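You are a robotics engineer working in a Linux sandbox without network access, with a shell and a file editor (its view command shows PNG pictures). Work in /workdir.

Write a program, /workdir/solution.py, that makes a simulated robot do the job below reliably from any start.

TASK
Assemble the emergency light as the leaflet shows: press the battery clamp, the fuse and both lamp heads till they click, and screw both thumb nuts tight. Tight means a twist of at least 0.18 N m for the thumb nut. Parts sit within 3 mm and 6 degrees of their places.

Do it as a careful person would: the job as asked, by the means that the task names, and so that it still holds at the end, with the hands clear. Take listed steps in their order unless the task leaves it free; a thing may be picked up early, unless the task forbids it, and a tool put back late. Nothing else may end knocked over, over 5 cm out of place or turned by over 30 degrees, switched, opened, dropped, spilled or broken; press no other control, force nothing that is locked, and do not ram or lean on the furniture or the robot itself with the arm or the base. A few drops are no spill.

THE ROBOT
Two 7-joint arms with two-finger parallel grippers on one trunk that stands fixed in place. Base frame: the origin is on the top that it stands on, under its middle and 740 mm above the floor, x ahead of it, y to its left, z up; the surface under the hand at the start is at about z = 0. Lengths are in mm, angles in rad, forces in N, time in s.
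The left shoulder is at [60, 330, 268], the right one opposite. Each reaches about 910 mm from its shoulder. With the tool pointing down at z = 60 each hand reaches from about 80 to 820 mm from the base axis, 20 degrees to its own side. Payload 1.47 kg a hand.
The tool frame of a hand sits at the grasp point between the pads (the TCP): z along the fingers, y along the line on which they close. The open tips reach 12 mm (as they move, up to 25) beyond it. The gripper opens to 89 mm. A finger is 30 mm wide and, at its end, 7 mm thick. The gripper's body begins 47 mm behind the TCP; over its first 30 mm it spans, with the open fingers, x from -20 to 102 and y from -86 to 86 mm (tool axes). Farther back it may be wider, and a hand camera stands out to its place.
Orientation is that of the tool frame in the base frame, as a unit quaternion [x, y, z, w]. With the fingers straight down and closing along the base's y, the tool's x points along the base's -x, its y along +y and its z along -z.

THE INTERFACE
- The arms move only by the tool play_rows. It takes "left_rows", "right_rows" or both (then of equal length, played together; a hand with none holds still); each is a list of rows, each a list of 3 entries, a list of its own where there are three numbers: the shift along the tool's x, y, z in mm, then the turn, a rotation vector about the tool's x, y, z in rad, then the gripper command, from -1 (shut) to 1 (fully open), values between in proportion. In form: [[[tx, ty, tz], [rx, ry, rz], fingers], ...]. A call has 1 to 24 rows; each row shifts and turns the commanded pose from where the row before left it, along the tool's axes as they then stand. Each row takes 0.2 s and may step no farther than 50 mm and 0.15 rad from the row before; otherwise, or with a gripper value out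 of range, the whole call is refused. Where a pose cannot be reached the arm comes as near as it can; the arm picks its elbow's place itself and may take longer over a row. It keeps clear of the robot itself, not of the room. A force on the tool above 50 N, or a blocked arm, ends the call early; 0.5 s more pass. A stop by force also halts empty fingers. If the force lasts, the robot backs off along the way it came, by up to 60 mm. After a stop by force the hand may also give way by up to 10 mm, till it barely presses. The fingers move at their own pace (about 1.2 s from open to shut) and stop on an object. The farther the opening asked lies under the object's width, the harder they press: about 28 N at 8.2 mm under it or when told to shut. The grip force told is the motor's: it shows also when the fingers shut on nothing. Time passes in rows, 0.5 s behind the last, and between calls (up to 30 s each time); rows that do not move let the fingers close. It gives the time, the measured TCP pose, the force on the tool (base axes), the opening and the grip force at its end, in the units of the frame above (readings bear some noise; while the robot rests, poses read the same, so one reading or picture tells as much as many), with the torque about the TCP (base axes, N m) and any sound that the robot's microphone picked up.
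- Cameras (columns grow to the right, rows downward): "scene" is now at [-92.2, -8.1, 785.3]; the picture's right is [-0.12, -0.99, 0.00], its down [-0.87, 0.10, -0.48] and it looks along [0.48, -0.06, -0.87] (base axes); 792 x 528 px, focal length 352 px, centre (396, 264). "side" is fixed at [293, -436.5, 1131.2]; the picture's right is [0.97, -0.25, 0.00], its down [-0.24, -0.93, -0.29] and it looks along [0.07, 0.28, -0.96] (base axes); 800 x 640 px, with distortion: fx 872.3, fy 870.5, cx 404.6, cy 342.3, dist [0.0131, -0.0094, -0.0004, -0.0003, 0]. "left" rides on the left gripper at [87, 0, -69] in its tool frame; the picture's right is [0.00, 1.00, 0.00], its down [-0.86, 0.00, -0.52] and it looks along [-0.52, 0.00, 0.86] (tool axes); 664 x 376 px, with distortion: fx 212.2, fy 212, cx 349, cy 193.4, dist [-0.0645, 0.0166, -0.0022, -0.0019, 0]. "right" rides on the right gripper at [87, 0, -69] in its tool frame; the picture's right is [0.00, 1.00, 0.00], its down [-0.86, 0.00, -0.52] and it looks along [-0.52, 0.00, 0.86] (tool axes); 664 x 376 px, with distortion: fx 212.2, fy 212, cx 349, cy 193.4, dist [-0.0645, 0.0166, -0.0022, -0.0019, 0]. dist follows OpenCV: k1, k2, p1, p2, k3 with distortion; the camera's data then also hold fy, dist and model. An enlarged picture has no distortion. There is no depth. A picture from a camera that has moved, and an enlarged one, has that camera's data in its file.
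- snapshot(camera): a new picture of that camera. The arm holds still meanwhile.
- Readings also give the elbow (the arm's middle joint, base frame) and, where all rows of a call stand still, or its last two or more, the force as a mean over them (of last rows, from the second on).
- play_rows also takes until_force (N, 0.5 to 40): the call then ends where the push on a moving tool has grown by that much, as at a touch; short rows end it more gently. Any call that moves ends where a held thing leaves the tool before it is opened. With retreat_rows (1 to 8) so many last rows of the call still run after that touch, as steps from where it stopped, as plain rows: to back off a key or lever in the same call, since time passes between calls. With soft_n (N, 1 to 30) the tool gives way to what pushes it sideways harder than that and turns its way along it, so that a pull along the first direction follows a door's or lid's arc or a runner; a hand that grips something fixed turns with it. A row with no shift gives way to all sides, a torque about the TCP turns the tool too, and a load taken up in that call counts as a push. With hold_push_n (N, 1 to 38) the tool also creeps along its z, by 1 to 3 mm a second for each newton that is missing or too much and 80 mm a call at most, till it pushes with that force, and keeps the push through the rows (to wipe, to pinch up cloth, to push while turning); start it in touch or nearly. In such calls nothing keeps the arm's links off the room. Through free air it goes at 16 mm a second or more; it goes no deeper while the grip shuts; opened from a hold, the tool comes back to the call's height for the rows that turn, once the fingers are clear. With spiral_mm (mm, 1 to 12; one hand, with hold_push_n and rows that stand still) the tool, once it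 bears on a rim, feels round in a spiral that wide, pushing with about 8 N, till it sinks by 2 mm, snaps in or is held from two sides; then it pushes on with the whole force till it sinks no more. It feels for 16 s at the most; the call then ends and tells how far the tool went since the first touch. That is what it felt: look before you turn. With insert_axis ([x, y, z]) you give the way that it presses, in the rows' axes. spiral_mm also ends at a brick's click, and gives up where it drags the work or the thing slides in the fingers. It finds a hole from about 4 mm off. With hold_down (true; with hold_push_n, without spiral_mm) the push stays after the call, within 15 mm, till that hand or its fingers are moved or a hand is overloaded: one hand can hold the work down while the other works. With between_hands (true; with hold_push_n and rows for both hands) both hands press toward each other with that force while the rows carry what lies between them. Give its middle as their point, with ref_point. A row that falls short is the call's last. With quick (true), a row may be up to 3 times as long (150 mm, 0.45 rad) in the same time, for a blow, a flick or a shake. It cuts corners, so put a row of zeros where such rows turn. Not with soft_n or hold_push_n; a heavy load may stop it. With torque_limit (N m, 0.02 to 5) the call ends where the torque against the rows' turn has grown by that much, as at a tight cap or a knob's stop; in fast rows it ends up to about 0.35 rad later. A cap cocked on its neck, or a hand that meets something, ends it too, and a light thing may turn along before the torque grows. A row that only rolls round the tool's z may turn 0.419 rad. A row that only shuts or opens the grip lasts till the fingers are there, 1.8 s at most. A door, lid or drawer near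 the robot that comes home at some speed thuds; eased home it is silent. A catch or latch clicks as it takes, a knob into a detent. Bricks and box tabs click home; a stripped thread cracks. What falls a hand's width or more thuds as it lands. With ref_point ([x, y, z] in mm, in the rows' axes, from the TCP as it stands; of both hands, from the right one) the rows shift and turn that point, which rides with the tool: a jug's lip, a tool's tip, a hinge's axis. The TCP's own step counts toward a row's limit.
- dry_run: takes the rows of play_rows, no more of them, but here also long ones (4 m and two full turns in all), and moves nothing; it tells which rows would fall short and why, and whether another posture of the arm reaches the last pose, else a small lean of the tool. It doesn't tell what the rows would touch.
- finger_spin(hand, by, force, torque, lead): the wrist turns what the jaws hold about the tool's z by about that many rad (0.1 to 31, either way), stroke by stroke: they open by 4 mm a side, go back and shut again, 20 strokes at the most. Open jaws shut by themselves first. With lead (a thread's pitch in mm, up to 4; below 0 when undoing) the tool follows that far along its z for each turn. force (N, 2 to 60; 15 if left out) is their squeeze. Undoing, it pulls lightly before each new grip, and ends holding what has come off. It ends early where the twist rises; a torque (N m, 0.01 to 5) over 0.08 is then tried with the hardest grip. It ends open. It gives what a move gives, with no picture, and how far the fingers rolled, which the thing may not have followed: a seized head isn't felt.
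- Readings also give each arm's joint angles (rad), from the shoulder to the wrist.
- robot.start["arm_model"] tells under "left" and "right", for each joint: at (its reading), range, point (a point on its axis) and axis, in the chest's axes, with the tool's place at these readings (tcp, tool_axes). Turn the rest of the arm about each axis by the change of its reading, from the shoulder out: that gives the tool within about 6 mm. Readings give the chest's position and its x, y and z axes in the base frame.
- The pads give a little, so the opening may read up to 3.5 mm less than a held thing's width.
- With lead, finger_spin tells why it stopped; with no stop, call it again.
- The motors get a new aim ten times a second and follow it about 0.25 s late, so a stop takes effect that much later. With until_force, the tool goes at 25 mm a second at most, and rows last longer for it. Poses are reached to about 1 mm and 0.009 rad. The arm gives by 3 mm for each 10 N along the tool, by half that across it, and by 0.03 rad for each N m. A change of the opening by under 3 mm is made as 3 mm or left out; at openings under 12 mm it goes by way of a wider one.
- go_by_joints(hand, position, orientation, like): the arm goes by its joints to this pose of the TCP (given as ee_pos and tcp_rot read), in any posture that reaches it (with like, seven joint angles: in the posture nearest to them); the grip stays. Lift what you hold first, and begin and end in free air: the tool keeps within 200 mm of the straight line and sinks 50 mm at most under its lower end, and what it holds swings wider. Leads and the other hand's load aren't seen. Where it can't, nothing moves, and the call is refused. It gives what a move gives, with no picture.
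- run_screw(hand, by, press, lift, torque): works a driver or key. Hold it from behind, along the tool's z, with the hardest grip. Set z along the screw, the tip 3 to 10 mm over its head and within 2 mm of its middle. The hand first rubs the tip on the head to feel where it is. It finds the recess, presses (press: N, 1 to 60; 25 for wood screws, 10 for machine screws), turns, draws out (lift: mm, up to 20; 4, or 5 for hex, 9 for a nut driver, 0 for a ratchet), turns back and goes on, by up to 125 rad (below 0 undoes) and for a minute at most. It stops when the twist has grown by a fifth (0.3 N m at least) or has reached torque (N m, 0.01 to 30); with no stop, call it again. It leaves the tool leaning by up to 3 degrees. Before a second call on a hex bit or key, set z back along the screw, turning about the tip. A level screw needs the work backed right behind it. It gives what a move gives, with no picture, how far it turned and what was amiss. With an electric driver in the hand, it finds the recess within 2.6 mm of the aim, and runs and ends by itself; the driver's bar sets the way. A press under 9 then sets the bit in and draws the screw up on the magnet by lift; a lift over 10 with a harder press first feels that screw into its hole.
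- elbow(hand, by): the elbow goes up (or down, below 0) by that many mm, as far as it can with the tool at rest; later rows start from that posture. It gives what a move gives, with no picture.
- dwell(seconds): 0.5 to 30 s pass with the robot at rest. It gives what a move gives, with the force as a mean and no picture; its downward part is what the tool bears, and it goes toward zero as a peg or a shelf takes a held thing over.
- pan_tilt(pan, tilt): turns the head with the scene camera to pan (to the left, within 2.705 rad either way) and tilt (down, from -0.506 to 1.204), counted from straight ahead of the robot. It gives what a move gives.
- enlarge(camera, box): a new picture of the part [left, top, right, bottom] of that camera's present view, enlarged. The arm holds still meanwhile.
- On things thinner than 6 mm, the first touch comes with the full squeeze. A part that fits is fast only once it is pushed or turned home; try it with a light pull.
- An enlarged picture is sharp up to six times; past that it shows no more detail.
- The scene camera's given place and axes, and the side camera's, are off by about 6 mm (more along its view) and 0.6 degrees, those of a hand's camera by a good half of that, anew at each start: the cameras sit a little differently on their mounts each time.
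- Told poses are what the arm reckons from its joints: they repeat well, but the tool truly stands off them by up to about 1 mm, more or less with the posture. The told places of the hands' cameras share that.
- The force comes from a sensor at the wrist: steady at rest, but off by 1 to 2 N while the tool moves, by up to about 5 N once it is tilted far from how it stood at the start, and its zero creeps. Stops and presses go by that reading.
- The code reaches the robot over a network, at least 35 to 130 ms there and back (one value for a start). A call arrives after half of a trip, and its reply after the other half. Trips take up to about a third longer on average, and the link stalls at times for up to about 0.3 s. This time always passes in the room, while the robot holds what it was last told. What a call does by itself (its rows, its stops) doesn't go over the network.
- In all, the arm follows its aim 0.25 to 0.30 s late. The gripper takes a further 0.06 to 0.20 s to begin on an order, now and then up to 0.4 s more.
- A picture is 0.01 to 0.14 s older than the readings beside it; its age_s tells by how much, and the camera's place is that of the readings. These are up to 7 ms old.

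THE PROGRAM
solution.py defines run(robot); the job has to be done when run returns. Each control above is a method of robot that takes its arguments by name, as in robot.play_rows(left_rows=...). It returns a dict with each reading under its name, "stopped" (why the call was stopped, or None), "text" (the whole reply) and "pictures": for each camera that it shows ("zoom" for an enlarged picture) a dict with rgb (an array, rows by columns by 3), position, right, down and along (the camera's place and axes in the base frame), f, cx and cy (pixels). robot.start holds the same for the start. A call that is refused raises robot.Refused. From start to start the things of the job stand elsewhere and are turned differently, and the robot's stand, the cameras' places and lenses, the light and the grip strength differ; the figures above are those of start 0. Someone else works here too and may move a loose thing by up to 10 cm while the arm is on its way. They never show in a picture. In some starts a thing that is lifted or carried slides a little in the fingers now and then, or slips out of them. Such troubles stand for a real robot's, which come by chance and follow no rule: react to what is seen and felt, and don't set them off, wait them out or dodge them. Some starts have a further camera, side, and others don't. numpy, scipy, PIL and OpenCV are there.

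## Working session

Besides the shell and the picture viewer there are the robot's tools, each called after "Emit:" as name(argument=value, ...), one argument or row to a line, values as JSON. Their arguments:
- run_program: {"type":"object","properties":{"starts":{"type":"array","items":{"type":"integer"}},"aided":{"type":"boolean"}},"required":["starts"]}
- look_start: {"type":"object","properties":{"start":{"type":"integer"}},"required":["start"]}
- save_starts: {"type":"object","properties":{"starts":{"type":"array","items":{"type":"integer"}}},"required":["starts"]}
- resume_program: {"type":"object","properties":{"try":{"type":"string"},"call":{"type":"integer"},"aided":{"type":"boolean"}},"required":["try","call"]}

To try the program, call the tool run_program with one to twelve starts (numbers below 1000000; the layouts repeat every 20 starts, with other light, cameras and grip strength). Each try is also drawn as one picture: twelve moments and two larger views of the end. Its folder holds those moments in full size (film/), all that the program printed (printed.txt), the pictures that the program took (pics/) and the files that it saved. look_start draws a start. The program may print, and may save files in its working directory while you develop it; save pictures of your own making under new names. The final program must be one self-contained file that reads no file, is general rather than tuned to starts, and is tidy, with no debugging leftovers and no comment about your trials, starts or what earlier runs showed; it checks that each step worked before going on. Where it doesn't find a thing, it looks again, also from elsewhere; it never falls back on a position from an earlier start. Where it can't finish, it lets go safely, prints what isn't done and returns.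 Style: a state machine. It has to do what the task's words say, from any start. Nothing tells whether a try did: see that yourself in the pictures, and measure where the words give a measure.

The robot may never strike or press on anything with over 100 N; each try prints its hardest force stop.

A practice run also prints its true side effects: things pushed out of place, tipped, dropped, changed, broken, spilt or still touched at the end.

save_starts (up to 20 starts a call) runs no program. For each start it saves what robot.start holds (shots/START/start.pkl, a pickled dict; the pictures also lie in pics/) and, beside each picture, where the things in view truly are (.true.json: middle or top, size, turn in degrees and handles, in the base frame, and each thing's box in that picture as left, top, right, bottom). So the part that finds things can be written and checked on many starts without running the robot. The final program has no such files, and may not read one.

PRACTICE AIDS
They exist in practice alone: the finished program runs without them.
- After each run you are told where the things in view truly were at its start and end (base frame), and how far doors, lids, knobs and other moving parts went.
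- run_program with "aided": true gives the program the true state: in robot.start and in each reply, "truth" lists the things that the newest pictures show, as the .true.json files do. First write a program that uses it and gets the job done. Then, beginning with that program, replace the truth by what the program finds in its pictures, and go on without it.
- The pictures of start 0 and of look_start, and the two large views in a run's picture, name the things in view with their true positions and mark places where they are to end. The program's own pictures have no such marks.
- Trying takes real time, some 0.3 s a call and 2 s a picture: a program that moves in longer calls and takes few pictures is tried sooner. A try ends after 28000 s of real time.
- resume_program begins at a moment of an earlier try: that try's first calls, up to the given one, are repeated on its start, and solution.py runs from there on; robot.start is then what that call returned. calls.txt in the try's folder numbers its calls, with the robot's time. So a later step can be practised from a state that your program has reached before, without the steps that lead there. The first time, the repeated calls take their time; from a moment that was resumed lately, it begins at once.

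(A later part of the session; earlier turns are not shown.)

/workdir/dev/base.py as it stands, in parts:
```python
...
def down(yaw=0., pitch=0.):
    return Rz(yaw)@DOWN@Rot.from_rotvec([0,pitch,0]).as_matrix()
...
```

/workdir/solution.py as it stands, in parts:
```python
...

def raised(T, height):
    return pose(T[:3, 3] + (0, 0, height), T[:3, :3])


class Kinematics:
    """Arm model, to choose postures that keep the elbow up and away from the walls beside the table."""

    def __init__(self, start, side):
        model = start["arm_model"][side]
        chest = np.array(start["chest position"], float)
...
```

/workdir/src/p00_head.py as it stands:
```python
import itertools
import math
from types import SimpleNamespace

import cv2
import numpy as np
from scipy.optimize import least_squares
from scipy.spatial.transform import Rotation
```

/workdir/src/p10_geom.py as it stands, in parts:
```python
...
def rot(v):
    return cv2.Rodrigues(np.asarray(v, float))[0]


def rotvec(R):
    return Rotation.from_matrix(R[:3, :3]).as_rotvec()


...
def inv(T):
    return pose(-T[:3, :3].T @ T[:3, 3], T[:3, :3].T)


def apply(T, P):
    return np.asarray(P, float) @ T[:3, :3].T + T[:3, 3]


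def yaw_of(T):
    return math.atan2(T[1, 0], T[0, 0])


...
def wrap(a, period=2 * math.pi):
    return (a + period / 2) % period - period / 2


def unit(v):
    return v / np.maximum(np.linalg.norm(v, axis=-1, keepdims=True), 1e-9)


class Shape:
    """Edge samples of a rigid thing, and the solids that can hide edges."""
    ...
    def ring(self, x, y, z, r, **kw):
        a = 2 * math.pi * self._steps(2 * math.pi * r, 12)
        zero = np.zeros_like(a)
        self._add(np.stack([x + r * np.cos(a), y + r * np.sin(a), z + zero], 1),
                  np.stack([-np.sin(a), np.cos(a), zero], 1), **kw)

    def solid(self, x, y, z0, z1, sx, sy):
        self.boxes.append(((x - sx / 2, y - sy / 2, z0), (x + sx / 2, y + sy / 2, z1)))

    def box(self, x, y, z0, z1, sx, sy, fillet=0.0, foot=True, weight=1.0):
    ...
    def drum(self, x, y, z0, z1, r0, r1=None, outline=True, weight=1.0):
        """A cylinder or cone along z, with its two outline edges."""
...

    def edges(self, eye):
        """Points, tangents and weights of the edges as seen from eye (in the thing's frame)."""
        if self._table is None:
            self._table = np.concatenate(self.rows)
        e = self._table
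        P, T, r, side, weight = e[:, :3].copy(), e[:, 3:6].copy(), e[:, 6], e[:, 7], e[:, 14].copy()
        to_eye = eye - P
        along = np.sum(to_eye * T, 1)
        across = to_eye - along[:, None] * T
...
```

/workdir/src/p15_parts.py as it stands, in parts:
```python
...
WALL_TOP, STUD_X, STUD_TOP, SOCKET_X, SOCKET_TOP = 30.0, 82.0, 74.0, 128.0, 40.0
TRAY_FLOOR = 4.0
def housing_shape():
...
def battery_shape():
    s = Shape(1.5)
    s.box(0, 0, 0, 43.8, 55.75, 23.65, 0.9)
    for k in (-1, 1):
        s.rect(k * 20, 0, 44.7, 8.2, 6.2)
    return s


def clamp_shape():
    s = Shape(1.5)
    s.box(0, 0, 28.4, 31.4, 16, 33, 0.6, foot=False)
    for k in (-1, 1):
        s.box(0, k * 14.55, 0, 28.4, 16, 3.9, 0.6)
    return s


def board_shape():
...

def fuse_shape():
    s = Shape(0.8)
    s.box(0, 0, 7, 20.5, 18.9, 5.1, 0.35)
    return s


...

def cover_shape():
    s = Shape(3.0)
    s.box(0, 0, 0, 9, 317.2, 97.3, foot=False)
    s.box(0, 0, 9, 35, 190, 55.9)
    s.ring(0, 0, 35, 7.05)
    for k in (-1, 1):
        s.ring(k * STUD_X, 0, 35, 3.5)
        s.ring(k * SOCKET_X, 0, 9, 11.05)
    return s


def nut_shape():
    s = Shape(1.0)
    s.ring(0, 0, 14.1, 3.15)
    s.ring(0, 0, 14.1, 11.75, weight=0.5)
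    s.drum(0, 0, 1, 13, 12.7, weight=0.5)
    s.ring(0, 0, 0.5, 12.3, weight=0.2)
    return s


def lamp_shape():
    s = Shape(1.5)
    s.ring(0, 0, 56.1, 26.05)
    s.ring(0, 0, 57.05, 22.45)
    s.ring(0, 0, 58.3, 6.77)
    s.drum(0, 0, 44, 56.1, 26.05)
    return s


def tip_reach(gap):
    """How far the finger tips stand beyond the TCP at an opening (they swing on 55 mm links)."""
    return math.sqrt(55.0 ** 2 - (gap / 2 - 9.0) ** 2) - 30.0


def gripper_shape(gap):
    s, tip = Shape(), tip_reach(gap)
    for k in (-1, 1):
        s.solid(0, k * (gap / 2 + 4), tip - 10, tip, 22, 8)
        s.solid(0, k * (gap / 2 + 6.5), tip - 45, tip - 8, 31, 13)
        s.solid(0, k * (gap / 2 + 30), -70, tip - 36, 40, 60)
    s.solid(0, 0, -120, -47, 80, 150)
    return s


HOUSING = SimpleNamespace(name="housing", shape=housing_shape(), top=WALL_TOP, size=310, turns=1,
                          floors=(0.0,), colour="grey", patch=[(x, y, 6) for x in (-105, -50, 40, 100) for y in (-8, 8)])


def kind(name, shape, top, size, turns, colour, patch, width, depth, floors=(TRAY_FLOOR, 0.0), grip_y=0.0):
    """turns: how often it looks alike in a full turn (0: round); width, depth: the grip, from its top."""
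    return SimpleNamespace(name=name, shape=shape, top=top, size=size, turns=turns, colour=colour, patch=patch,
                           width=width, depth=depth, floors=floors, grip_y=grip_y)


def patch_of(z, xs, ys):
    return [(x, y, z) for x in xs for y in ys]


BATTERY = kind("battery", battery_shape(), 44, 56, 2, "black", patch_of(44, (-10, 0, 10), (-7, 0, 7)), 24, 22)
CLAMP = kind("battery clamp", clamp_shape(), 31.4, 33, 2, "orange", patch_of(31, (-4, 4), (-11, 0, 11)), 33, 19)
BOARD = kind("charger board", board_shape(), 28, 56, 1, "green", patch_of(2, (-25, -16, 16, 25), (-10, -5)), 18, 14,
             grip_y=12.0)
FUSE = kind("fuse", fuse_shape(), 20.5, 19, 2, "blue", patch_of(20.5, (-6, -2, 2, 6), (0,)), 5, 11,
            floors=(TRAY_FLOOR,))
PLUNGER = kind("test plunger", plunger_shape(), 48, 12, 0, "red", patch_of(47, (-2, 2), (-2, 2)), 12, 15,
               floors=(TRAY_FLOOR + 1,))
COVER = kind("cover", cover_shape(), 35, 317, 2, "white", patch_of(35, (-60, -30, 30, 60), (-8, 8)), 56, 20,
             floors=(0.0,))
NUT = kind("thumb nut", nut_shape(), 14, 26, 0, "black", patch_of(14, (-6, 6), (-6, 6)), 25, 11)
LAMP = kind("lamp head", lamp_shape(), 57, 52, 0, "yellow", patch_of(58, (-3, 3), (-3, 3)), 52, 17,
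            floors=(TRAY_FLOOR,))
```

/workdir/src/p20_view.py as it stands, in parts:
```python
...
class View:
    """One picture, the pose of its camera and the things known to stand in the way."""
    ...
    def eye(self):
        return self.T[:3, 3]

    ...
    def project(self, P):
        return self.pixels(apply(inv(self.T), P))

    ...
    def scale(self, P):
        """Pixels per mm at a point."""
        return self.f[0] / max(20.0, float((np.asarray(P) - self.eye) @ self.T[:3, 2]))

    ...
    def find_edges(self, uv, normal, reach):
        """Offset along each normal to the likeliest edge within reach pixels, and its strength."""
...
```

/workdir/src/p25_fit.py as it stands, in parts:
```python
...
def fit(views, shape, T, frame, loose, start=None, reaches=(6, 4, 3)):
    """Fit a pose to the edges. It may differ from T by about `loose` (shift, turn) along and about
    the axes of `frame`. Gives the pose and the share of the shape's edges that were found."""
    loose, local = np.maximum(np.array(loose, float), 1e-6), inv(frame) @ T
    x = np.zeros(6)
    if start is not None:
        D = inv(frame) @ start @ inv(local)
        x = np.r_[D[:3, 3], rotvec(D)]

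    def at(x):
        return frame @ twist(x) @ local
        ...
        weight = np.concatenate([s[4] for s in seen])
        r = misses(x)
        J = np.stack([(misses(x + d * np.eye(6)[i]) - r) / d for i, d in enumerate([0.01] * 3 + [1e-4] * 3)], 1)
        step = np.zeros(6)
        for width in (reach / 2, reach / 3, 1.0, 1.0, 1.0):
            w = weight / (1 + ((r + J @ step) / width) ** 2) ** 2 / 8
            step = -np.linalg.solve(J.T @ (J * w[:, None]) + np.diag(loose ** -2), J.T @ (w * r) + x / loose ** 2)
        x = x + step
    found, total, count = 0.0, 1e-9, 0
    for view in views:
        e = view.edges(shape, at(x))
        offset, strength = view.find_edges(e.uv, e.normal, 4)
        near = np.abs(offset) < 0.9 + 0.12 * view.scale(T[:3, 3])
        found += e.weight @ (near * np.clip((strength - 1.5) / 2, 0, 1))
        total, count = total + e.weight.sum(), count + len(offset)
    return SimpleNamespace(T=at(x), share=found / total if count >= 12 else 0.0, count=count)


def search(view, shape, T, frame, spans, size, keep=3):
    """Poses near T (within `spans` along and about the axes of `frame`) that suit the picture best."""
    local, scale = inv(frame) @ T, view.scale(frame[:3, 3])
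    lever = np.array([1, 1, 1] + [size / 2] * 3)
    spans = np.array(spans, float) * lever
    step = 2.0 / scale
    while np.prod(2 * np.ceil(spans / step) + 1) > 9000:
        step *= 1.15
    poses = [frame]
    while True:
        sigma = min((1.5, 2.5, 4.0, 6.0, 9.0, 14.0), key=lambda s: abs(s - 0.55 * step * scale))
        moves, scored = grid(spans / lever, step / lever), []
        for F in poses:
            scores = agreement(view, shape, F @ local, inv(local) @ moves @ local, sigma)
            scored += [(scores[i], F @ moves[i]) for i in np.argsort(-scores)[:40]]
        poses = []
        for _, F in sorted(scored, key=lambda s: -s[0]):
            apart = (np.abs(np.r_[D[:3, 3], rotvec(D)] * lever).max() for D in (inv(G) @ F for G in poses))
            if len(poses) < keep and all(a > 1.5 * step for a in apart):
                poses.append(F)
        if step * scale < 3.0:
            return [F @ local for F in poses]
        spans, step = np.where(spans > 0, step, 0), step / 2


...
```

```bash
cd /workdir && python3 - <<'E'
import re
p='src/p10_geom.py'; s=open(p).read()
s=s.replace('''    def edges(self, eye):''','''    def include(self, other, shift=(0, 0, 0), weight=1.0):
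        """Take in another shape, shifted."""
        for row in other.rows:
            row = row.copy()
            row[:, :3] += shift
            row[:, 14] *= weight
            self.rows.append(row)
        self.boxes += [(np.add(lo, shift), np.add(hi, shift)) for lo, hi in other.boxes]
        self.drums += [(x + shift[0], y + shift[1], z0 + shift[2], z1 + shift[2], r)
                       for x, y, z0, z1, r in other.drums]
        self._table = None
        return self

    def edges(self, eye):''')
s=s.replace('''def unit(v):''','''def raised(T, height):
    return pose(T[:3, 3] + (0, 0, height), T[:3, :3])


def corners(T, sx, sy, z0, z1):
    return apply(T, list(itertools.product((-sx / 2, sx / 2), (-sy / 2, sy / 2), (z0, z1))))


def unit(v):''')
open(p,'w').write(s)

p='src/p15_parts.py'; s=open(p).read()
a=s.index('def fuse_shape'); b=s.index('def cover_shape')
s=s[:a]+'''def fuse_shape(whole):
    s = Shape(0.6)
    s.box(0, 0, 7, 20.5, 18.9, 5.1, 0.35)
    if whole:
        for k in (-1, 1):
            s.box(k * 4.6, 0, 0, 7, 4.8, 0.8, weight=0.5)
    return s


def plunger_shape(whole):
    s = Shape(1.0)
    s.drum(0, 0, 14, 45, 5.95)
    s.drum(0, 0, 45, 48, 5.95, 4.2)
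    s.ring(0, 0, 48, 4.2, weight=0.6)
    if whole:
        s.drum(0, 0, 1, 14, 4.0)
        s.drum(0, 0, 0, 1, 3.2, outline=False)
        s.ring(0, 0, 0, 3.2)
    return s


'''+s[b:]
a=s.index('def nut_shape'); b=s.index('def tip_reach')
s=s[:a]+'''def nut_shape():
    s = Shape(1.0)
    s.ring(0, 0, 14.1, 3.15)
    s.ring(0, 0, 14.1, 11.75, weight=0.5)
    s.drum(0, 0, 4, 13, 12.6, weight=0.5)
    s.ring(0, 0, 4, 12.5, weight=0.4)
    return s


def lamp_shape(whole):
    s = Shape(1.5)
    s.ring(0, 0, 56.1, 26.05)
    s.ring(0, 0, 57.05, 22.45)
    s.ring(0, 0, 58.3, 6.77)
    s.drum(0, 0, 43, 56.1, 26.05)
    s.drum(0, 0, 33, 43, 21, 26, outline=False)
    s.drum(0, 0, 15, 33, 10, outline=False)
    if whole:
        s.drum(0, 0, 1, 15, 5.8)
        s.drum(0, 0, 0, 1, 5.0, outline=False)
        s.ring(0, 0, 0, 5.0, weight=2.0)
    return s


'''+s[b:]
a=s.index('def gripper_shape')
s=s[:a]+'''def gripper_shape(gap):
    s, tip = Shape(), tip_reach(gap)
    for k in (-1, 1):
        s.solid(0, k * (gap / 2 + 4.6), tip - 16, tip, 24, 7)
        s.solid(0, k * (gap / 2 + 7.1), tip - 45, tip - 12, 31, 12)
        s.solid(0, k * (gap / 2 + 31), -70, tip - 36, 40, 60)
    s.solid(0, 0, -120, -47, 80, 150)
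    return s


def patch_of(z, xs, ys):
    return [(x, y, z) for x in xs for y in ys]


def kind(name, shape, box, turns, colour, patch, grip=None, whole=None, floor=TRAY_FLOOR):
    """A kind of thing. box: its size; turns: how often it looks alike in a full turn (0: round);
    patch: points that have its colour; grip: width, depth below its top and y of the grip;
    whole: its shape with the end that a holder hides; floor: the height at which it is laid out."""
    width, depth, grip_y = grip or (0, 0, 0)
    return SimpleNamespace(name=name, shape=shape, whole=whole or shape, box=box, size=max(box[:2]), top=box[2],
                           turns=turns, colour=colour, patch=patch, width=width, depth=depth, grip_y=grip_y,
                           floor=floor)


HOUSING = kind("housing", housing_shape(), (310, 90, WALL_TOP), 1, "grey",
               patch_of(6, (-105, -50, 40, 100), (-8, 8)), floor=0.0)
BATTERY = kind("battery", battery_shape(), (56, 24, 44), 2, "black",
               patch_of(44, (-10, 0, 10), (-7, 0, 7)), (24, 22, 0))
CLAMP = kind("battery clamp", clamp_shape(), (16, 33, 31.4), 2, "orange",
             patch_of(31, (-4, 4), (-11, 0, 11)), (33, 19, 0))
BOARD = kind("charger board", board_shape(), (56, 50, 28), 1, "green",
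             patch_of(2, (-25, -16, 16, 25), (-10, -5)), (20, 14, 12))
FUSE = kind("fuse", fuse_shape(False), (19, 5, 20.5), 2, "blue",
            patch_of(20.5, (-6, -2, 2, 6), (0,)), (5, 10.5, 0), fuse_shape(True))
PLUNGER = kind("test plunger", plunger_shape(False), (12, 12, 48), 0, "red",
               patch_of(47, (-2, 2), (-2, 2)), (12, 15, 0), plunger_shape(True), TRAY_FLOOR + 1)
COVER = kind("cover", cover_shape(), (317, 97, 35), 2, "white",
             patch_of(35, (-60, -30, 30, 60), (-8, 8)), (56, 20, 0), floor=0.0)
NUT = kind("thumb nut", nut_shape(), (26, 26, 14), 0, "black",
           patch_of(14, (-6, 6), (-6, 6)), (25, 10, 0))
LAMP = kind("lamp head", lamp_shape(False), (52, 52, 57), 0, "yellow",
            patch_of(58, (-3, 3), (-3, 3)), (52, 17, 0), lamp_shape(True))
'''
open(p,'w').write(s)

p='src/p25_fit.py'; s=open(p).read()
old=s[s.index("    found, total, count = 0.0, 1e-9, 0"):s.index("def search(")]
s=s.replace(old,'''    found, total, count = np.zeros(2), np.zeros(2), 0
    for view in views:
        e = view.edges(shape, at(x))
        offset, strength = view.find_edges(e.uv, e.normal, 4)
        near = np.abs(offset) < 0.9 + 0.12 * view.scale(frame[:3, 3])
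        weight = e.weight[:, None] * e.normal ** 2
        found += (near * np.clip((strength - 1.5) / 2, 0, 1)) @ weight
        total, count = total + weight.sum(0), count + len(offset)
    overall = found.sum() / max(total.sum(), 1e-9)
    return SimpleNamespace(T=at(x), share=float(np.min((found + 2 * overall) / (total + 2))), count=count)


''')
s=s.replace("Gives the pose and the share of the shape's edges that were found.","Gives the pose and the share of the shape's edges that were found,\n    counting the poorer of the picture's two directions.")
open(p,'w').write(s)
E
cat > src/p30_hand.py <<'E'
# ---------------------------------------------------------------- arms

OPEN_GAP = 88.9
DOWN = np.diag([-1.0, 1.0, -1.0])
STIFFNESS = 3.3     # N per mm along the tool
SIDE_GIVE = 0.15    # mm per N across it
DRIFT = 0.6         # mm that the tool moves outward for each mm that the arm gives upward


class Trouble(Exception):
    """A step did not go as it should."""


def pointing_down(x, y, z, yaw, lean=0.0):
    """Tool pose with the fingers down. At yaw 0 the camera is on the robot's side; a lean lifts the camera."""
    return pose((x, y, z), rot((0, 0, yaw)) @ rot((0, lean, 0)) @ DOWN)


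def heading(T):
    """The yaw of a tool pose."""
    return math.atan2(-T[0, 1], T[1, 1])


class Kinematics:
    """Arm model, to choose postures that keep the elbow up and away from the walls beside the table."""

    def __init__(self, start, side):
        model = start["arm_model"][side]
        chest = np.array(start["chest position"], float)
        self.zero, self.range = np.array(model["at"]), np.array(model["range"])
        self.points, self.axes = np.array(model["point"]) + chest, unit(np.array(model["axis"]))
        self.tool = pose(np.array(model["tcp"]) + chest, np.array(model["tool_axes"]).T)
        self.shoulder = self.points[0, :2]
        self.sense = float(np.sign(self.axes[0, 2]))

    def forward(self, q):
        T = np.eye(4)
        for point, axis, angle in zip(self.points, self.axes, q - self.zero):
            R = rot(axis * angle)
            T = T @ pose(point - R @ point, R)
        return T @ self.tool

    def reach(self, T):
        return float(np.linalg.norm(T[:2, 3] - self.shoulder))

    def solve(self, T, margin=0.05):
        """Joint angles for a pose with the arm in an upright plane, or None if it is out of reach."""
        low, high = self.range[:, 0] + margin, self.range[:, 1] - margin
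        low[3], low[2], high[2] = 0.6 + margin, -0.1, 0.1
        offset = T[:2, 3] - self.shoulder
        bearing = self.sense * math.atan2(offset[1], offset[0])

        def miss(q):
            got = self.forward(q)
            return np.r_[(got[:3, 3] - T[:3, 3]) / 100, rotvec(got[:3, :3] @ T[:3, :3].T), 0.01 * q[2]]

        guess = [bearing, -0.1, 0, 2.2, 0, 0.9, wrap(bearing - self.sense * (heading(T) + math.pi))]
        q = least_squares(miss, np.clip(guess, low, high), bounds=(low, high), max_nfev=60).x
        return q if np.abs(miss(q)[:6]).max() < 0.005 else None


class Hand:
    """One arm with its gripper and camera. It keeps track of the commanded pose."""

    def __init__(self, robot, side, latest):
        self.robot, self.side, self.latest = robot, side, latest
        self.arm = Kinematics(robot.start, side)
        self.lens = View(robot.start["pictures"][side])
        self.mount = inv(self.pose) @ self.lens.told
        self.correction = None
        self.aim, self.fingers = self.pose, 1.0
        self.tare, self.clicks = np.zeros(3), 0

    def reading(self, name):
        return self.latest[self.side + "_" + name]

    @property
    def pose(self):
        return pose(self.reading("ee_pos"), Rotation.from_quat(self.reading("tcp_rot")).as_matrix())

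    @property
    def gap(self):
        return float(self.reading("finger_gap"))

    @property
    def load(self):
        return np.array(self.reading("wrist_force"), float) - self.tare

    def call(self, control, **arguments):
        """Use a control of the robot and take in its reply. Gives the reason if it stopped early."""
        reply = getattr(self.robot, control)(**arguments)
        self.latest.update(reply)
        self.clicks += bool(re.search(r"heard:.*(snap|click)", reply["text"]))
        return reply["stopped"]

    def play(self, poses, **options):
        """Go through poses, one a row. Gives the reason if the robot stopped early."""
        for first in range(0, len(poses), 24):
            rows, way = [], [self.aim] + poses[first:first + 24]
            for before, after in zip(way, way[1:]):
                step = inv(before) @ after
                rows.append([step[:3, 3].tolist(), rotvec(step).tolist(), self.fingers])
            stopped = self.call("play_rows", **{self.side + "_rows": rows}, **options)
            self.aim = way[-1]
            if stopped:
                self.aim = self.pose
                if "row's line" in stopped:
                    along = unit(way[-1][:3, 3] - way[0][:3, 3])
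                    gone = (self.aim[:3, 3] - way[0][:3, 3]) @ along
                    nearest = min(way, key=lambda T: np.linalg.norm(T[:3, 3] - self.aim[:3, 3]))
                    self.aim = pose(way[0][:3, 3] + gone * along, nearest[:3, :3])
                return stopped
        return None

    def line(self, T, pace, ease=True):
        """Poses along a straight way to T, at most `pace` mm apart, slow at both ends."""
        shift, turn = T[:3, 3] - self.aim[:3, 3], rotvec(T[:3, :3] @ self.aim[:3, :3].T)
        rows = max(np.linalg.norm(shift) / pace, np.linalg.norm(turn) / 0.13, 1e-3)
        steps = np.ones(int(math.ceil(rows)))
        if ease:
            steps = np.r_[0.4, steps[1:], 0.5, 0.2, 0.05] if rows > 1 else np.array([0.6, 0.3, 0.1])
        return [pose(self.aim[:3, 3] + s * shift, rot(s * turn) @ self.aim[:3, :3])
                for s in np.cumsum(steps) / steps.sum()]

    def move(self, T, pace=30.0, **options):
        stopped = self.play(self.line(T, pace), **options)
        if stopped:
            raise Trouble(stopped)

    def creep(self, T):
        """A slow move near things, which must not touch anything."""
        self.move(T, 5.0, until_force=5)

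    def rise(self, height):
        """Go straight up to that height, slowly at first."""
        gain = height - self.aim[2, 3]
        if gain > 0.5:
            self.move(raised(self.aim, min(gain, 24)), 6.0)
        if gain > 24:
            self.move(raised(self.aim, gain - 24))

    def travel(self, T):
        """A long move through free air that ends in a tidy posture."""
        q = self.arm.solve(T)
        if q is None:
            raise Trouble("the %s hand cannot reach %s" % (self.side, T[:3, 3].round()))
        stopped = self.call("go_by_joints", hand=self.side, position=T[:3, 3].tolist(), like=q.tolist(),
                            orientation=Rotation.from_matrix(T[:3, :3]).as_quat().tolist())
        self.aim = self.pose if stopped else T
        if stopped:
            raise Trouble(stopped)

    def set_gap(self, gap):
        self.fingers = float(np.clip(2 * gap / OPEN_GAP - 1, -1, 1))
        self.play([self.aim])

    def press(self, floor, force):
        """Go down to a touch, then push in small steps till the tool is at height `floor`, pushes with
        `force` or a click is heard. The arm's bending is made up for and the tool yields to side forces,
        so that a part follows its lead-in. Ends without load and gives the height reached."""
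        self.tare, clicks = self.tare + self.load, self.clicks
        self.play(self.line(raised(self.aim, floor - self.aim[2, 3]), 1.0, ease=False), until_force=3)
        start = self.aim
        outward = unit(start[:2, 3] - self.arm.shoulder)
        wanted, trim, z = self.pose[:2, 3], np.zeros(2), start[2, 3]
        for _ in range(45):
            at, load = self.pose[:3, 3], self.load
            if at[2] < floor + 0.6 or load[2] > force - 1 or self.clicks > clicks:
                break
            side = SIDE_GIVE * load[:2]
            trim = np.clip(trim + 0.6 * (wanted - at[:2] + side), -5, 5)
            wanted = wanted + 0.5 * side
            z -= np.clip((force - load[2]) / STIFFNESS, 0.6, 1.5)
            bend = max(0.0, at[2] - z) if load[2] > 1.5 else 0.0
            if self.play([pose(np.r_[start[:2, 3] + trim - DRIFT * bend * outward, z], start[:3, :3])]):
                break
        reached = self.pose[:3, 3]
        self.play(self.line(pose(reached, start[:3, :3]), 5.0, ease=False))
        return reached[2]

    def look(self, points, margin=0.0):
        """An enlarged picture that takes in these points and a margin (mm) around them."""
        self.lens.T = self.pose @ self.mount @ (np.eye(4) if self.correction is None else self.correction)
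        points = np.atleast_2d(points)
        uv = self.lens.project(points)
        size = np.array([self.lens.w, self.lens.h], float)
        pad = margin * max(self.lens.scale(p) for p in points)
        low, high = np.clip(uv.min(0) - pad, 0, size), np.clip(uv.max(0) + pad, 0, size)
        half = size / 2 * np.clip(((high - low) / size).max(), 1 / 6, 0.999)
        middle = np.clip((low + high) / 2, half, size - half)
        self.call("enlarge", camera=self.side, box=np.r_[middle - half, middle + half].tolist())
        view = View(self.latest["pictures"]["zoom"], self.correction)
        view.tool = view.told @ inv(self.mount)
        view.blockers.append((gripper_shape(self.gap), view.tool))
        return view


E
sed -i 's/^import math$/import math\nimport re/' src/p00_head.py
cat > tmp/t3.py <<'E'
import sys,time; sys.path.insert(0,'dev')
from lib import *
s=pickle.load(open('shots/6/start.pkl','rb'))
A=Kinematics(s,'right')
T=pointing_down(300,-300,100,np.radians(270),.3); print(T.round(2),np.degrees(heading(T)),np.degrees(yaw_of(T)))
for lean in (0,.25,.35,.45):
 for yaw in (270,90,180):
  print(lean,yaw,[None if q is None else q.round(2).tolist() for q in (A.solve(pointing_down(*p,38,np.radians(yaw),lean),.1) for p in ((238,-355),(245,-280),(251,-210)))])
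E
python3 tmp/t3.py; grep -h "stopped" runs/005_start6/printed.txt | head -2 | cut -c1-50; python3 - <<'E'
import pickle; s=pickle.load(open('/workdir/shots/6/start.pkl','rb')); print(s['text'][:1500]); print(s['stopped'])
E
```

```text
[[   0.      1.      0.    300.  ]
 [   0.96   -0.      0.3  -300.  ]
 [   0.3     0.     -0.96  100.  ]
 [   0.      0.      0.      1.  ]] -90.00000000000001 89.99999999999999
0 270 [None, None, None]
0 90 [None, None, None]
0 180 [None, None, None]
0.25 270 [None, None, None]
0.25 90 [None, None, [0.69, -0.29, 0.0, 2.96, -0.32, 0.65, 2.53]]
0.25 180 [None, None, None]
0.35 270 [None, None, None]
0.35 90 [None, [0.6, -0.4, -0.1, 3.06, -0.52, 0.74, 2.52], [0.74, -0.22, 0.0, 2.9, -0.38, 0.74, 2.64]]
0.35 180 [None, None, None]
0.45 270 [None, None, None]
0.45 90 [None, [0.59, -0.32, 0.0, 3.01, -0.53, 0.79, 2.6], [0.8, -0.14, 0.0, 2.83, -0.42, 0.83, 2.72]]
0.45 180 [None, None, None]
   #40 t78 r rows{'until_force': 5} p[508.0, 119.8
   #62 t111 r rows{'until_force': 5} p[508.1, 118.
time_s: 0.0
left_ee_pos: [384.1, 73.2, 320.9]
left_tcp_rot: [0.0, 1.0, -0.001, -0.001]
left_wrist_force: [0.0, 0.0, 0.0]
left_moment: [0.0, 0.0, 0.0]
left_finger_gap: 88.7
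left_gripper_force: 0.0
left_joint angles: [0.815, -0.225, -0.129, 2.009, -0.028, 1.356, -2.447]
left_elbow: [54.9, 345.1, 565.2]
right_ee_pos: [346.6, -182.0, 359.0]
right_tcp_rot: [0.0, 1.0, 0.0, 0.0]
right_wrist_force: [0.0, 0.0, 0.0]
right_moment: [0.0, 0.0, 0.0]
right_finger_gap: 88.7
right_gripper_force: 0.0
right_joint angles: [1.084, -0.588, -0.424, 2.142, -0.23, 1.548, -2.412]
right_elbow: [22.0, -448.8, 538.1]
chest position: [-0.1, 0.1, 267.9]
chest axes: [[1.0, 0.0, 0.0], [0.0, 1.0, 0.0], [0.0, 0.0, 1.0]]
head pan, tilt: [0.072, 1.009]
None
```

```bash
cd /workdir && cut -c1-330 runs/004_start0/printed.txt | head -60; sed -n 1,200p runs/004_start0/solution.py | grep -n "def run" -A45 | head -70
```

```text
left joint [300. 350. 300.] want [-0.08 -0.84  0.    2.51  0.    1.47 -0.08] 0.0 got [-0.08, -0.843, -0.003, 2.51, -0.002, 1.471, -0.08] err [0.3 0.1 0. ] None 3.7 [-122.9, 315.0, 502.1]
right joint [453.  46. 150.] want [ 0.76  0.32 -0.    1.86 -0.    0.96  0.76] 0.0 got [0.75, 0.323, 0.017, 1.859, -0.012, 0.96, 0.778] err [-0.7  0.3  0. ] None 7.4 [164.0, -231.7, 529.0]
a [452.3  46.3 150. ] [-0.004 -0.004 -0.004] 7.4
zero [452.6  45.8 150.1] [-0.002 -0.004 -0.006] 8.2
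zero [452.6  45.8 150. ] [-0.002 -0.004 -0.006] 9.0
zero [452.6  45.8 150.1] [-0.002 -0.004 -0.006] 9.8
+0.2x [452.6  45.8 150. ] [-0.002 -0.004 -0.006] 10.7
+0.2x [453.8  45.9 149.9] [-0.002 -0.004 -0.006] 11.5
+0.2x [453.7  46.  149.8] [-0.002 -0.004 -0.006] 12.3
+0.2x [453.7  46.  149.8] [-0.002 -0.004 -0.006] 13.2
+0.2x [453.7  46.  149.8] [-0.002 -0.004 -0.006] 14.0
-0.2x [453.7  46.  149.8] [-0.002 -0.004 -0.006] 14.8
-0.2x [453.7  46.  149.8] [-0.002 -0.004 -0.006] 15.7
-0.2x [453.7  46.  149.8] [-0.002 -0.004 -0.006] 16.5
-0.2x [453.7  46.  149.8] [-0.002 -0.004 -0.006] 17.3
-0.2x [452.4  46.1 149.6] [-0.002 -0.004 -0.006] 18.1
+rz [452.6  46.  149.7] [-0.002 -0.004 -0.006] 19.0
+rz [452.6  46.  149.7] [-0.002 -0.004 -0.006] 19.8
+rz [452.6  46.  149.7] [-0.002 -0.004 -0.006] 20.6
-rz [452.6  46.  149.7] [-0.002 -0.004 -0.006] 21.4
-rz [452.6  46.  149.7] [-0.002 -0.004 -0.006] 22.3
-rz [452.6  46.  149.7] [-0.002 -0.004 -0.006] 23.1
up [452.3  45.7 179.5] [-0.002 -0.004 -0.006] 23.9
down [453.2  46.1 149.6] [0.002 0.002 0.004] 24.9
up [452.3  45.2 178.9] [0.002 0.002 0.004] 25.7
down [453.1  46.  151.2] [ 0.004 -0.     0.004] 26.6
up [452.4  45.7 179.3] [ 0.002 -0.     0.004] 27.4
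down [452.8  46.  150.5] [ 0.004 -0.     0.004] 28.2
dwell [452.5  45.7 150. ] [ 0.002 -0.     0.004] 30.9
up slow [452.9  45.7 180.3] [ 0.004 -0.     0.004] 33.5
down slow [453.   46.  150.3] [0.002 0.002 0.004] 36.2
up slow [453.1  46.1 179.7] [ 0.002 -0.     0.004] 38.8
down slow [452.8  46.1 150.1] [0.002 0.002 0.004] 41.4
right go [453.  46. 150.] err [ 0.1 -0.2 -0.3] [-0.0042 -0.0014 -0.0113] F [0.1, 0.0, 0.0] t 44.5 q [0.902, 0.328, -0.154, 1.855, 0.056, 0.963, 2.306]
right go [453.  46. 150.] err [-0.4  0.   0.6] [-0.0015 -0.0037  0.0077] F [0.2, -0.3, -0.1] t 46.6 q [0.803, 0.321, -0.042, 1.859, 0.012, 0.962, 1.536]
right go [453.  46. 150.] err [ 0.3 -0.4 -0.3] [0.    0.004 0.002] F [0.0, -0.3, -0.2] t 48.8 q [0.702, 0.326, 0.066, 1.854, -0.024, 0.965, 0.777]
right go [453.  46. 150.] err [-0.1  0.4 -0.4] [-0.0008  0.0018 -0.0014] F [0.3, -0.3, 0.0] t 50.9 q [0.644, 0.328, 0.133, 1.854, -0.049, 0.963, 0.012]
right go [453.  46. 150.] err [-0.5  0.1  0.4] [ 0.0028 -0.0057  0.    ] F [0.6, 0.0, -0.1] t 53.0 q [0.545, 0.326, 0.243, 1.864, -0.098, 0.956, -0.74]
right go [453.  46. 150.] err [ 0.6  0.3 -0.2] [0.0026 0.0011 0.0014] F [0.3, 0.0, -0.1] t 55.1 q [0.44, 0.344, 0.358, 1.855, -0.14, 0.965, -1.501]
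right go [453.  46. 150.] err [ 0.8 -0.6 -0.1] [-0.004  0.002  0.   ] F [0.1, -0.3, 0.1] t 57.3 q [0.337, 0.361, 0.475, 1.848, -0.199, 0.981, -2.243]
right go [453.  46. 110.] err [-1.2  0.5  0.1] [ 0.004 -0.    -0.004] F [0.3, -0.5, 0.2] t 58.6 q [0.38, 0.41, 0.422, 1.901, -0.209, 0.873, -2.231]
right go [453.  46. 110.] err [ 0.2  0.  -0.2] [-0.     -0.0028 -0.0014] F [0.0, -0.1, -0.2] t 61.9 q [0.59, 0.386, 0.19, 1.899, -0.094, 0.864, -0.74]
right go [453.  46. 110.] err [ 1.2 -0.5  0.2] [0.    0.002 0.006] F [0.2, -0.3, 0.1] t 65.3 q [0.791, 0.38, -0.033, 1.897, 0.017, 0.864, 0.744]
right go [453.  46. 110.] err [0.3 0.5 0.3] [ 0.0042 -0.0014 -0.0028] F [0.4, 0.0, -0.1] t 68.6 q [1.04, 0.394, -0.305, 1.901, 0.154, 0.864, 2.232]
right go [453. 130. 130.] err [-0.3 -0.1 -0.7] [-0.0057  0.      0.    ] F [0.5, -0.2, 0.0] t 70.0 q [1.075, 0.564, -0.265, 1.574, 0.159, 1.03, 2.339]
right go [453. 190. 130.] err [-0.5 -0.2 -0.3] [0.0014 0.0014 0.    ] F [0.1, -0.3, -0.3] t 71.7 q [1.082, 0.733, -0.236, 1.293, 0.175, 1.134, 2.402]
right go [453. -30. 130.] err [-0.6 -0.9  0.8] [0.0071 0.0014 0.    ] F [0.4, -0.6, 0.1] t 73.6 q [0.974, 0.206, -0.337, 2.096, 0.096, 0.85, 2.15]
right go [400.  46. 130.] err [ 0.5  0.9 -1.2] [-0.0071 -0.0042  0.    ] F [0.8, 0.2, -0.2] t 75.2 q [1.087, 0.253, -0.26, 2.033, 0.073, 0.866, 2.356]
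right go [500.  46. 130.] err [ 0.9 -0.2  0.1] [-0.0014  0.0042  0.0028] F [0.4, -0.2, -0.3] t 77.0 q [0.967, 0.483, -0.311, 1.703, 0.175, 0.986, 2.161]
right go [453.  46. 130.] err [ 0.  -0.3  0. ] [ 0.006  -0.0106 -0.0041] F [0.5, 0.0, 0.0] t 78.6 q [1.131, 0.534, -0.356, 1.621, -0.033, 1.225, 2.395]
right go [453.  46. 130.] err [-1.   1.4  0.2] [-0.0062  0.0044 -0.0008] F [0.1, -0.1, 0.0] t 80.5 q [0.916, 0.262, -0.22, 2.073, 0.463, 0.674, 1.937]
right go [453.  46. 130.] err [ 0.3 -0.9  0.1] [-0.0014  0.0042 -0.0028] F [0.4, -0.2, -0.3] t 82.2 q [1.03, 0.365, -0.297, 1.876, 0.134, 0.923, 2.241]
right go [330.  60. 130.] err [-1.  -0.8  0. ] [ 0.0028 -0.      0.0057] F [0.1, -0.3, 0.2] t 83.9 q [1.19, 0.14, -0.23, 2.176, 0.045, 0.827, 2.496]
1 88.8 0.0 84.7
0.5 66.8 0.0 86.1
0 44.1 0.1 87.4
-0.4 26.9 0.1 88.8
-0.7 12.8 0.1 90.2
-1 0.0 22.6 91.5
right joint [ 280. -300.  150.] want [ 0.14 -0.87  0.    2.95  0.    1.06  1.71] 0.0 got [0.112, -0.871, 0.021, 2.953, 0.021, 1.058, 1.686] err [ 0.2 -0.3 -0.2] None 93.8 [-128.9, -350.0, 497.0]
94:def run(robot):
95-    ctx={'last':robot.start}
96-    L=Arm(robot,'left',ctx); R=Arm(robot,'right',ctx)
97-    d=np.radians
98-    joint(L,[300,350,300],down(d(-180)))
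99-    joint(R,[453,46,150],down(d(180)))
100-    # small-step behaviour
101-    def show(tag):
102-        print(tag,R.p,Rot.from_matrix(R.R@down(d(180)).T).as_rotvec().round(4),ctx['last']['time_s'])
103-    show('a')
104-    for k in range(3): R.play([[[0,0,0],[0,0,0],1]]); show('zero')
105-    for k in range(5): R.play([[[0.2,0,0],[0,0,0],1]]); show('+0.2x')
106-    for k in range(5): R.play([[[-0.2,0,0],[0,0,0],1]]); show('-0.2x')
107-    for k in range(3): R.play([[[0,0,0],[0,0,0.003],1]]); show('+rz')
108-    for k in range(3): R.play([[[0,0,0],[0,0,-0.003],1]]); show('-rz')
109-    for k in range(3):
110-        R.play([[[0,0,-30],[0,0,0],1]]); show('up'); R.play([[[0,0,30],[0,0,0],1]]); show('down')
111-    ctx['last']=robot.dwell(seconds=2); show('dwell')
112-    for k in range(2):
113-        R.play([[[0,0,-3],[0,0,0],1]]*10); show('up slow'); R.play([[[0,0,3],[0,0,0],1]]*10); show('down slow')
114-    # calibration views
115-    for i,(yaw,z) in enumerate([(90,150),(135,150),(180,150),(225,150),(270,150),(315,150),(360,150),(360,110),(270,110),(180,110),(90,110)]):
116-        R.go([453,46,z],down(d(yaw)))
117-        zoom(R,[453,46,20],70,f'cal{i}')
118-    for i,(x,y,z,pit) in enumerate([(453,130,130,0),(453,190,130,0),(453,-30,130,0),(400,46,130,0),(500,46,130,0),(453,46,130,0.3),(453,46,130,-0.3),(453,46,130,0)]):
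119-        R.go([x,y,z],down(d(90),pit))
120-        zoom(R,[453,y-40,20],60,f'calt{i}')
121-    R.go([330,60,130],down(d(90)))
122-    for g in (1,0.5,0,-0.4,-0.7,-1):
123-        R.g=g; r=R.play([[[0,0,0],[0,0,0],g]]); print(g,r['right_finger_gap'],r['right_gripper_force'],r['time_s'])
124-        z=robot.enlarge(camera='right',box=[149,150,549,376])['pictures']['zoom']
125-    # inner reach
126-    joint(R,[280,-300,150],down(d(90)))
127-    R.g=-0.3
128-    for p in ([238,-355,150],[238,-355,100],[238,-355,70],[238,-355,150]):
129-        r=R.go(p,down(d(85))); print(r['right_elbow'])
```

```bash
cd /workdir && sed -n '61,80p' runs/004_start0/printed.txt | cut -c1-330; cat > tmp/t4.py <<'E'
import sys,time; sys.path.insert(0,'dev')
from lib import *
np.set_printoptions(suppress=True,linewidth=170)
s=pickle.load(open('shots/6/start.pkl','rb'))
A=Kinematics(s,'right')
def pts(q):
    T=np.eye(4); out=[]
    for point, axis, angle in zip(A.points, A.axes, q - A.zero):
        out.append(apply(T,point)); R = rot(axis * angle); T = T @ pose(point - R @ point, R)
    return out
def solve(T,q4max,sgn):
    low, high = A.range[:, 0] + .05, A.range[:, 1] - .05; high[3]=q4max
    def miss(q):
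        got = A.forward(q)
        return np.r_[(got[:3, 3] - T[:3, 3]) / 100, rotvec(got[:3, :3] @ T[:3, :3].T), 0.003 * q[2]]
    o=T[:2,3]-A.shoulder; b=math.atan2(o[1],o[0]); sd=.8*sgn
    g=[b-.6*sd,-.6,sd,2.9,.5*sd,.9,wrap(b-heading(T)-math.pi)]
    q=least_squares(miss,np.clip(g,low,high),bounds=(low,high),max_nfev=100).x
    return q if np.abs(miss(q)[:6]).max()<.005 else None
for p in ((238,-355),(245,-280),(215,-380)):
 for lean in (0,.25,.35,.45,.6):
  for yaw in (270,90):
   for sg in (1,-1):
    q=solve(pointing_down(*p,38,np.radians(yaw),lean),3.1,sg)
    if q is not None: print(p,lean,yaw,sg,q.round(2),'elbow',pts(q)[3].round())
E
python3 tmp/t4.py
```

```text
right go [ 238. -355.  150.] err [-0.8  0.7 -0.2] [-0.0031 -0.0055  0.001 ] F [0.7, -0.2, 0.1] t 95.0 q [-0.056, -1.161, -0.082, 3.058, -0.084, 1.241, 1.595]
[-188.0, -321.0, 432.8]
right go [ 238. -355.  100.] err [ 0.5 -0.2  0.3] [-0.0039  0.0072  0.001 ] F [0.4, 0.0, -0.1] t 96.0 q [0.016, -1.052, -0.223, 3.161, -0.23, 1.042, 1.679]
[-168.9, -344.9, 458.0]
right go [ 238. -355.   70.] err [-0.1  0.   0. ] [0.0044 0.0041 0.001 ] F [0.7, 0.0, -0.2] t 97.2 q [0.447, -1.192, -0.948, 3.156, -0.948, 1.185, 2.115]
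[-156.7, -481.1, 405.0]
right go [ 238. -355.  150.] err [-0.5  0.7  0.2] [-0.0002 -0.0057  0.001 ] F [0.4, -0.1, -0.4] t 98.4 q [0.55, -1.384, -0.656, 3.011, -0.651, 1.482, 2.129]
[-161.9, -503.9, 362.9]
(238, -355) 0.25 270 1 [-1.15 -0.92  1.08  3.1   1.17  1.17 -2.73] elbow [  12. -112.  465.]
(238, -355) 0.25 270 -1 [ 0.44 -1.25 -1.44  3.1  -1.17  1.17 -1.26] elbow [-168. -494.  367.]
(238, -355) 0.35 270 1 [-0.89 -0.56  0.59  3.1   0.86  0.89 -2.64] elbow [   8. -218.  539.]
(238, -355) 0.35 270 -1 [ 0.35 -0.93 -1.32  3.1  -0.86  0.89 -1.54] elbow [-137. -455.  452.]
(238, -355) 0.35 90 -1 [ 1.24 -1.69 -1.43  3.1  -1.57  2.02  2.73] elbow [  14. -623.  241.]
(238, -355) 0.45 270 1 [-0.51 -0.41  0.    3.08  0.57  0.79 -2.55] elbow [  -1. -296.  557.]
(238, -355) 0.45 270 -1 [ 0.21 -0.64 -1.07  3.1  -0.31  0.72 -1.97] elbow [ -83. -408.  517.]
(238, -355) 0.45 90 1 [-0.5  -1.42  1.65  3.1   1.22  1.23  1.22] elbow [-170. -146.  309.]
(238, -355) 0.45 90 -1 [ 1.09 -0.81 -1.02  3.1  -1.22  1.24  2.74] elbow [  11. -522.  490.]
(238, -355) 0.6 270 1 [-0.63 -0.26  0.    3.    0.62  0.89 -2.72] elbow [  40. -315.  565.]
(238, -355) 0.6 270 -1 [-0.37 -0.28 -0.29  3.    0.54  0.86 -2.65] elbow [  25. -332.  564.]
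(238, -355) 0.6 90 1 [-0.48 -0.93  1.53  3.1   0.72  0.82  1.65] elbow [-123. -175.  445.]
(238, -355) 0.6 90 -1 [ 0.4  -0.37 -0.    3.1  -0.77  0.85  2.62] elbow [   6. -353.  560.]
(245, -280) 0 270 1 [-0.6  -1.42  1.4   3.1   1.4   1.43 -2.13] elbow [-149. -125.  321.]
(245, -280) 0 270 -1 [ 1.12 -1.42 -1.4   3.1  -1.4   1.43 -0.49] elbow [ -18. -613.  320.]
(245, -280) 0 90 1 [-0.6  -1.41  1.4   3.1   1.39  1.41  1.02] elbow [-149. -126.  325.]
(245, -280) 0 90 -1 [ 1.12 -1.41 -1.4   3.1  -1.39  1.42  2.65] elbow [ -18. -612.  323.]
(245, -280) 0.25 90 1 [-0.24 -0.72  1.07  3.1   0.66  0.73  1.67] elbow [ -99. -244.  505.]
(245, -280) 0.25 90 -1 [ 0.74 -0.51 -0.4   3.1  -0.66  0.73  2.51] elbow [  -0. -412.  548.]
(245, -280) 0.35 90 1 [ 0.36 -0.42  0.2   3.08 -0.35  0.69  2.4 ] elbow [ -12. -346.  556.]
(245, -280) 0.35 90 -1 [ 0.51 -0.41 -0.    3.07 -0.47  0.72  2.48] elbow [  -0. -364.  558.]
(245, -280) 0.45 270 1 [-1.02 -0.9   1.11  3.1   1.34  1.3  -2.66] elbow [ -13. -123.  469.]
(245, -280) 0.45 270 -1 [ 0.61 -1.55 -1.73  3.1  -1.34  1.31 -1.06] elbow [-151. -540.  267.]
(245, -280) 0.45 90 1 [ 0.18 -0.37  0.48  3.03 -0.29  0.73  2.44] elbow [  -5. -317.  558.]
(245, -280) 0.45 90 -1 [ 0.59 -0.32 -0.    3.01 -0.53  0.79  2.6 ] elbow [  24. -354.  562.]
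(245, -280) 0.6 270 1 [-0.44 -0.39  0.21  3.1   0.95  0.86 -2.61] elbow [   7. -293.  559.]
(245, -280) 0.6 270 -1 [ 0.6  -1.08 -1.66  3.1  -0.95  0.86 -1.42] elbow [-125. -520.  403.]
(245, -280) 0.6 90 1 [ 0.7  -0.18  0.    2.92 -0.58  0.91  2.75] elbow [  58. -331.  566.]
(245, -280) 0.6 90 -1 [ 0.7  -0.18  0.    2.92 -0.58  0.91  2.75] elbow [  58. -331.  566.]
(215, -380) 0.25 270 1 [-1.46 -1.33  1.29  3.1   1.32  1.59 -2.99] elbow [ 79. -45. 353.]
(215, -380) 0.25 270 -1 [ 0.26 -1.64 -1.56  3.1  -1.32  1.59 -1.34] elbow [-209. -455.  247.]
(215, -380) 0.35 270 1 [-1.23 -0.67  0.8   3.1   0.91  1.03 -2.85] elbow [  44. -172.  520.]
(215, -380) 0.35 270 -1 [ 0.17 -1.03 -1.35  3.1  -0.92  1.04 -1.65] elbow [-173. -423.  428.]
(215, -380) 0.45 270 1 [-0.69 -0.43  0.    3.09  0.47  0.84 -2.64] elbow [   2. -282.  556.]
(215, -380) 0.45 270 -1 [-0.02 -0.62 -0.97  3.1  -0.27  0.8  -2.14] elbow [ -87. -371.  524.]
(215, -380) 0.6 270 1 [-0.79 -0.26  0.    2.99  0.51  0.93 -2.78] elbow [  42. -312.  565.]
(215, -380) 0.6 270 -1 [-0.74 -0.26 -0.06  2.99  0.5   0.93 -2.77] elbow [  39. -315.  565.]
```

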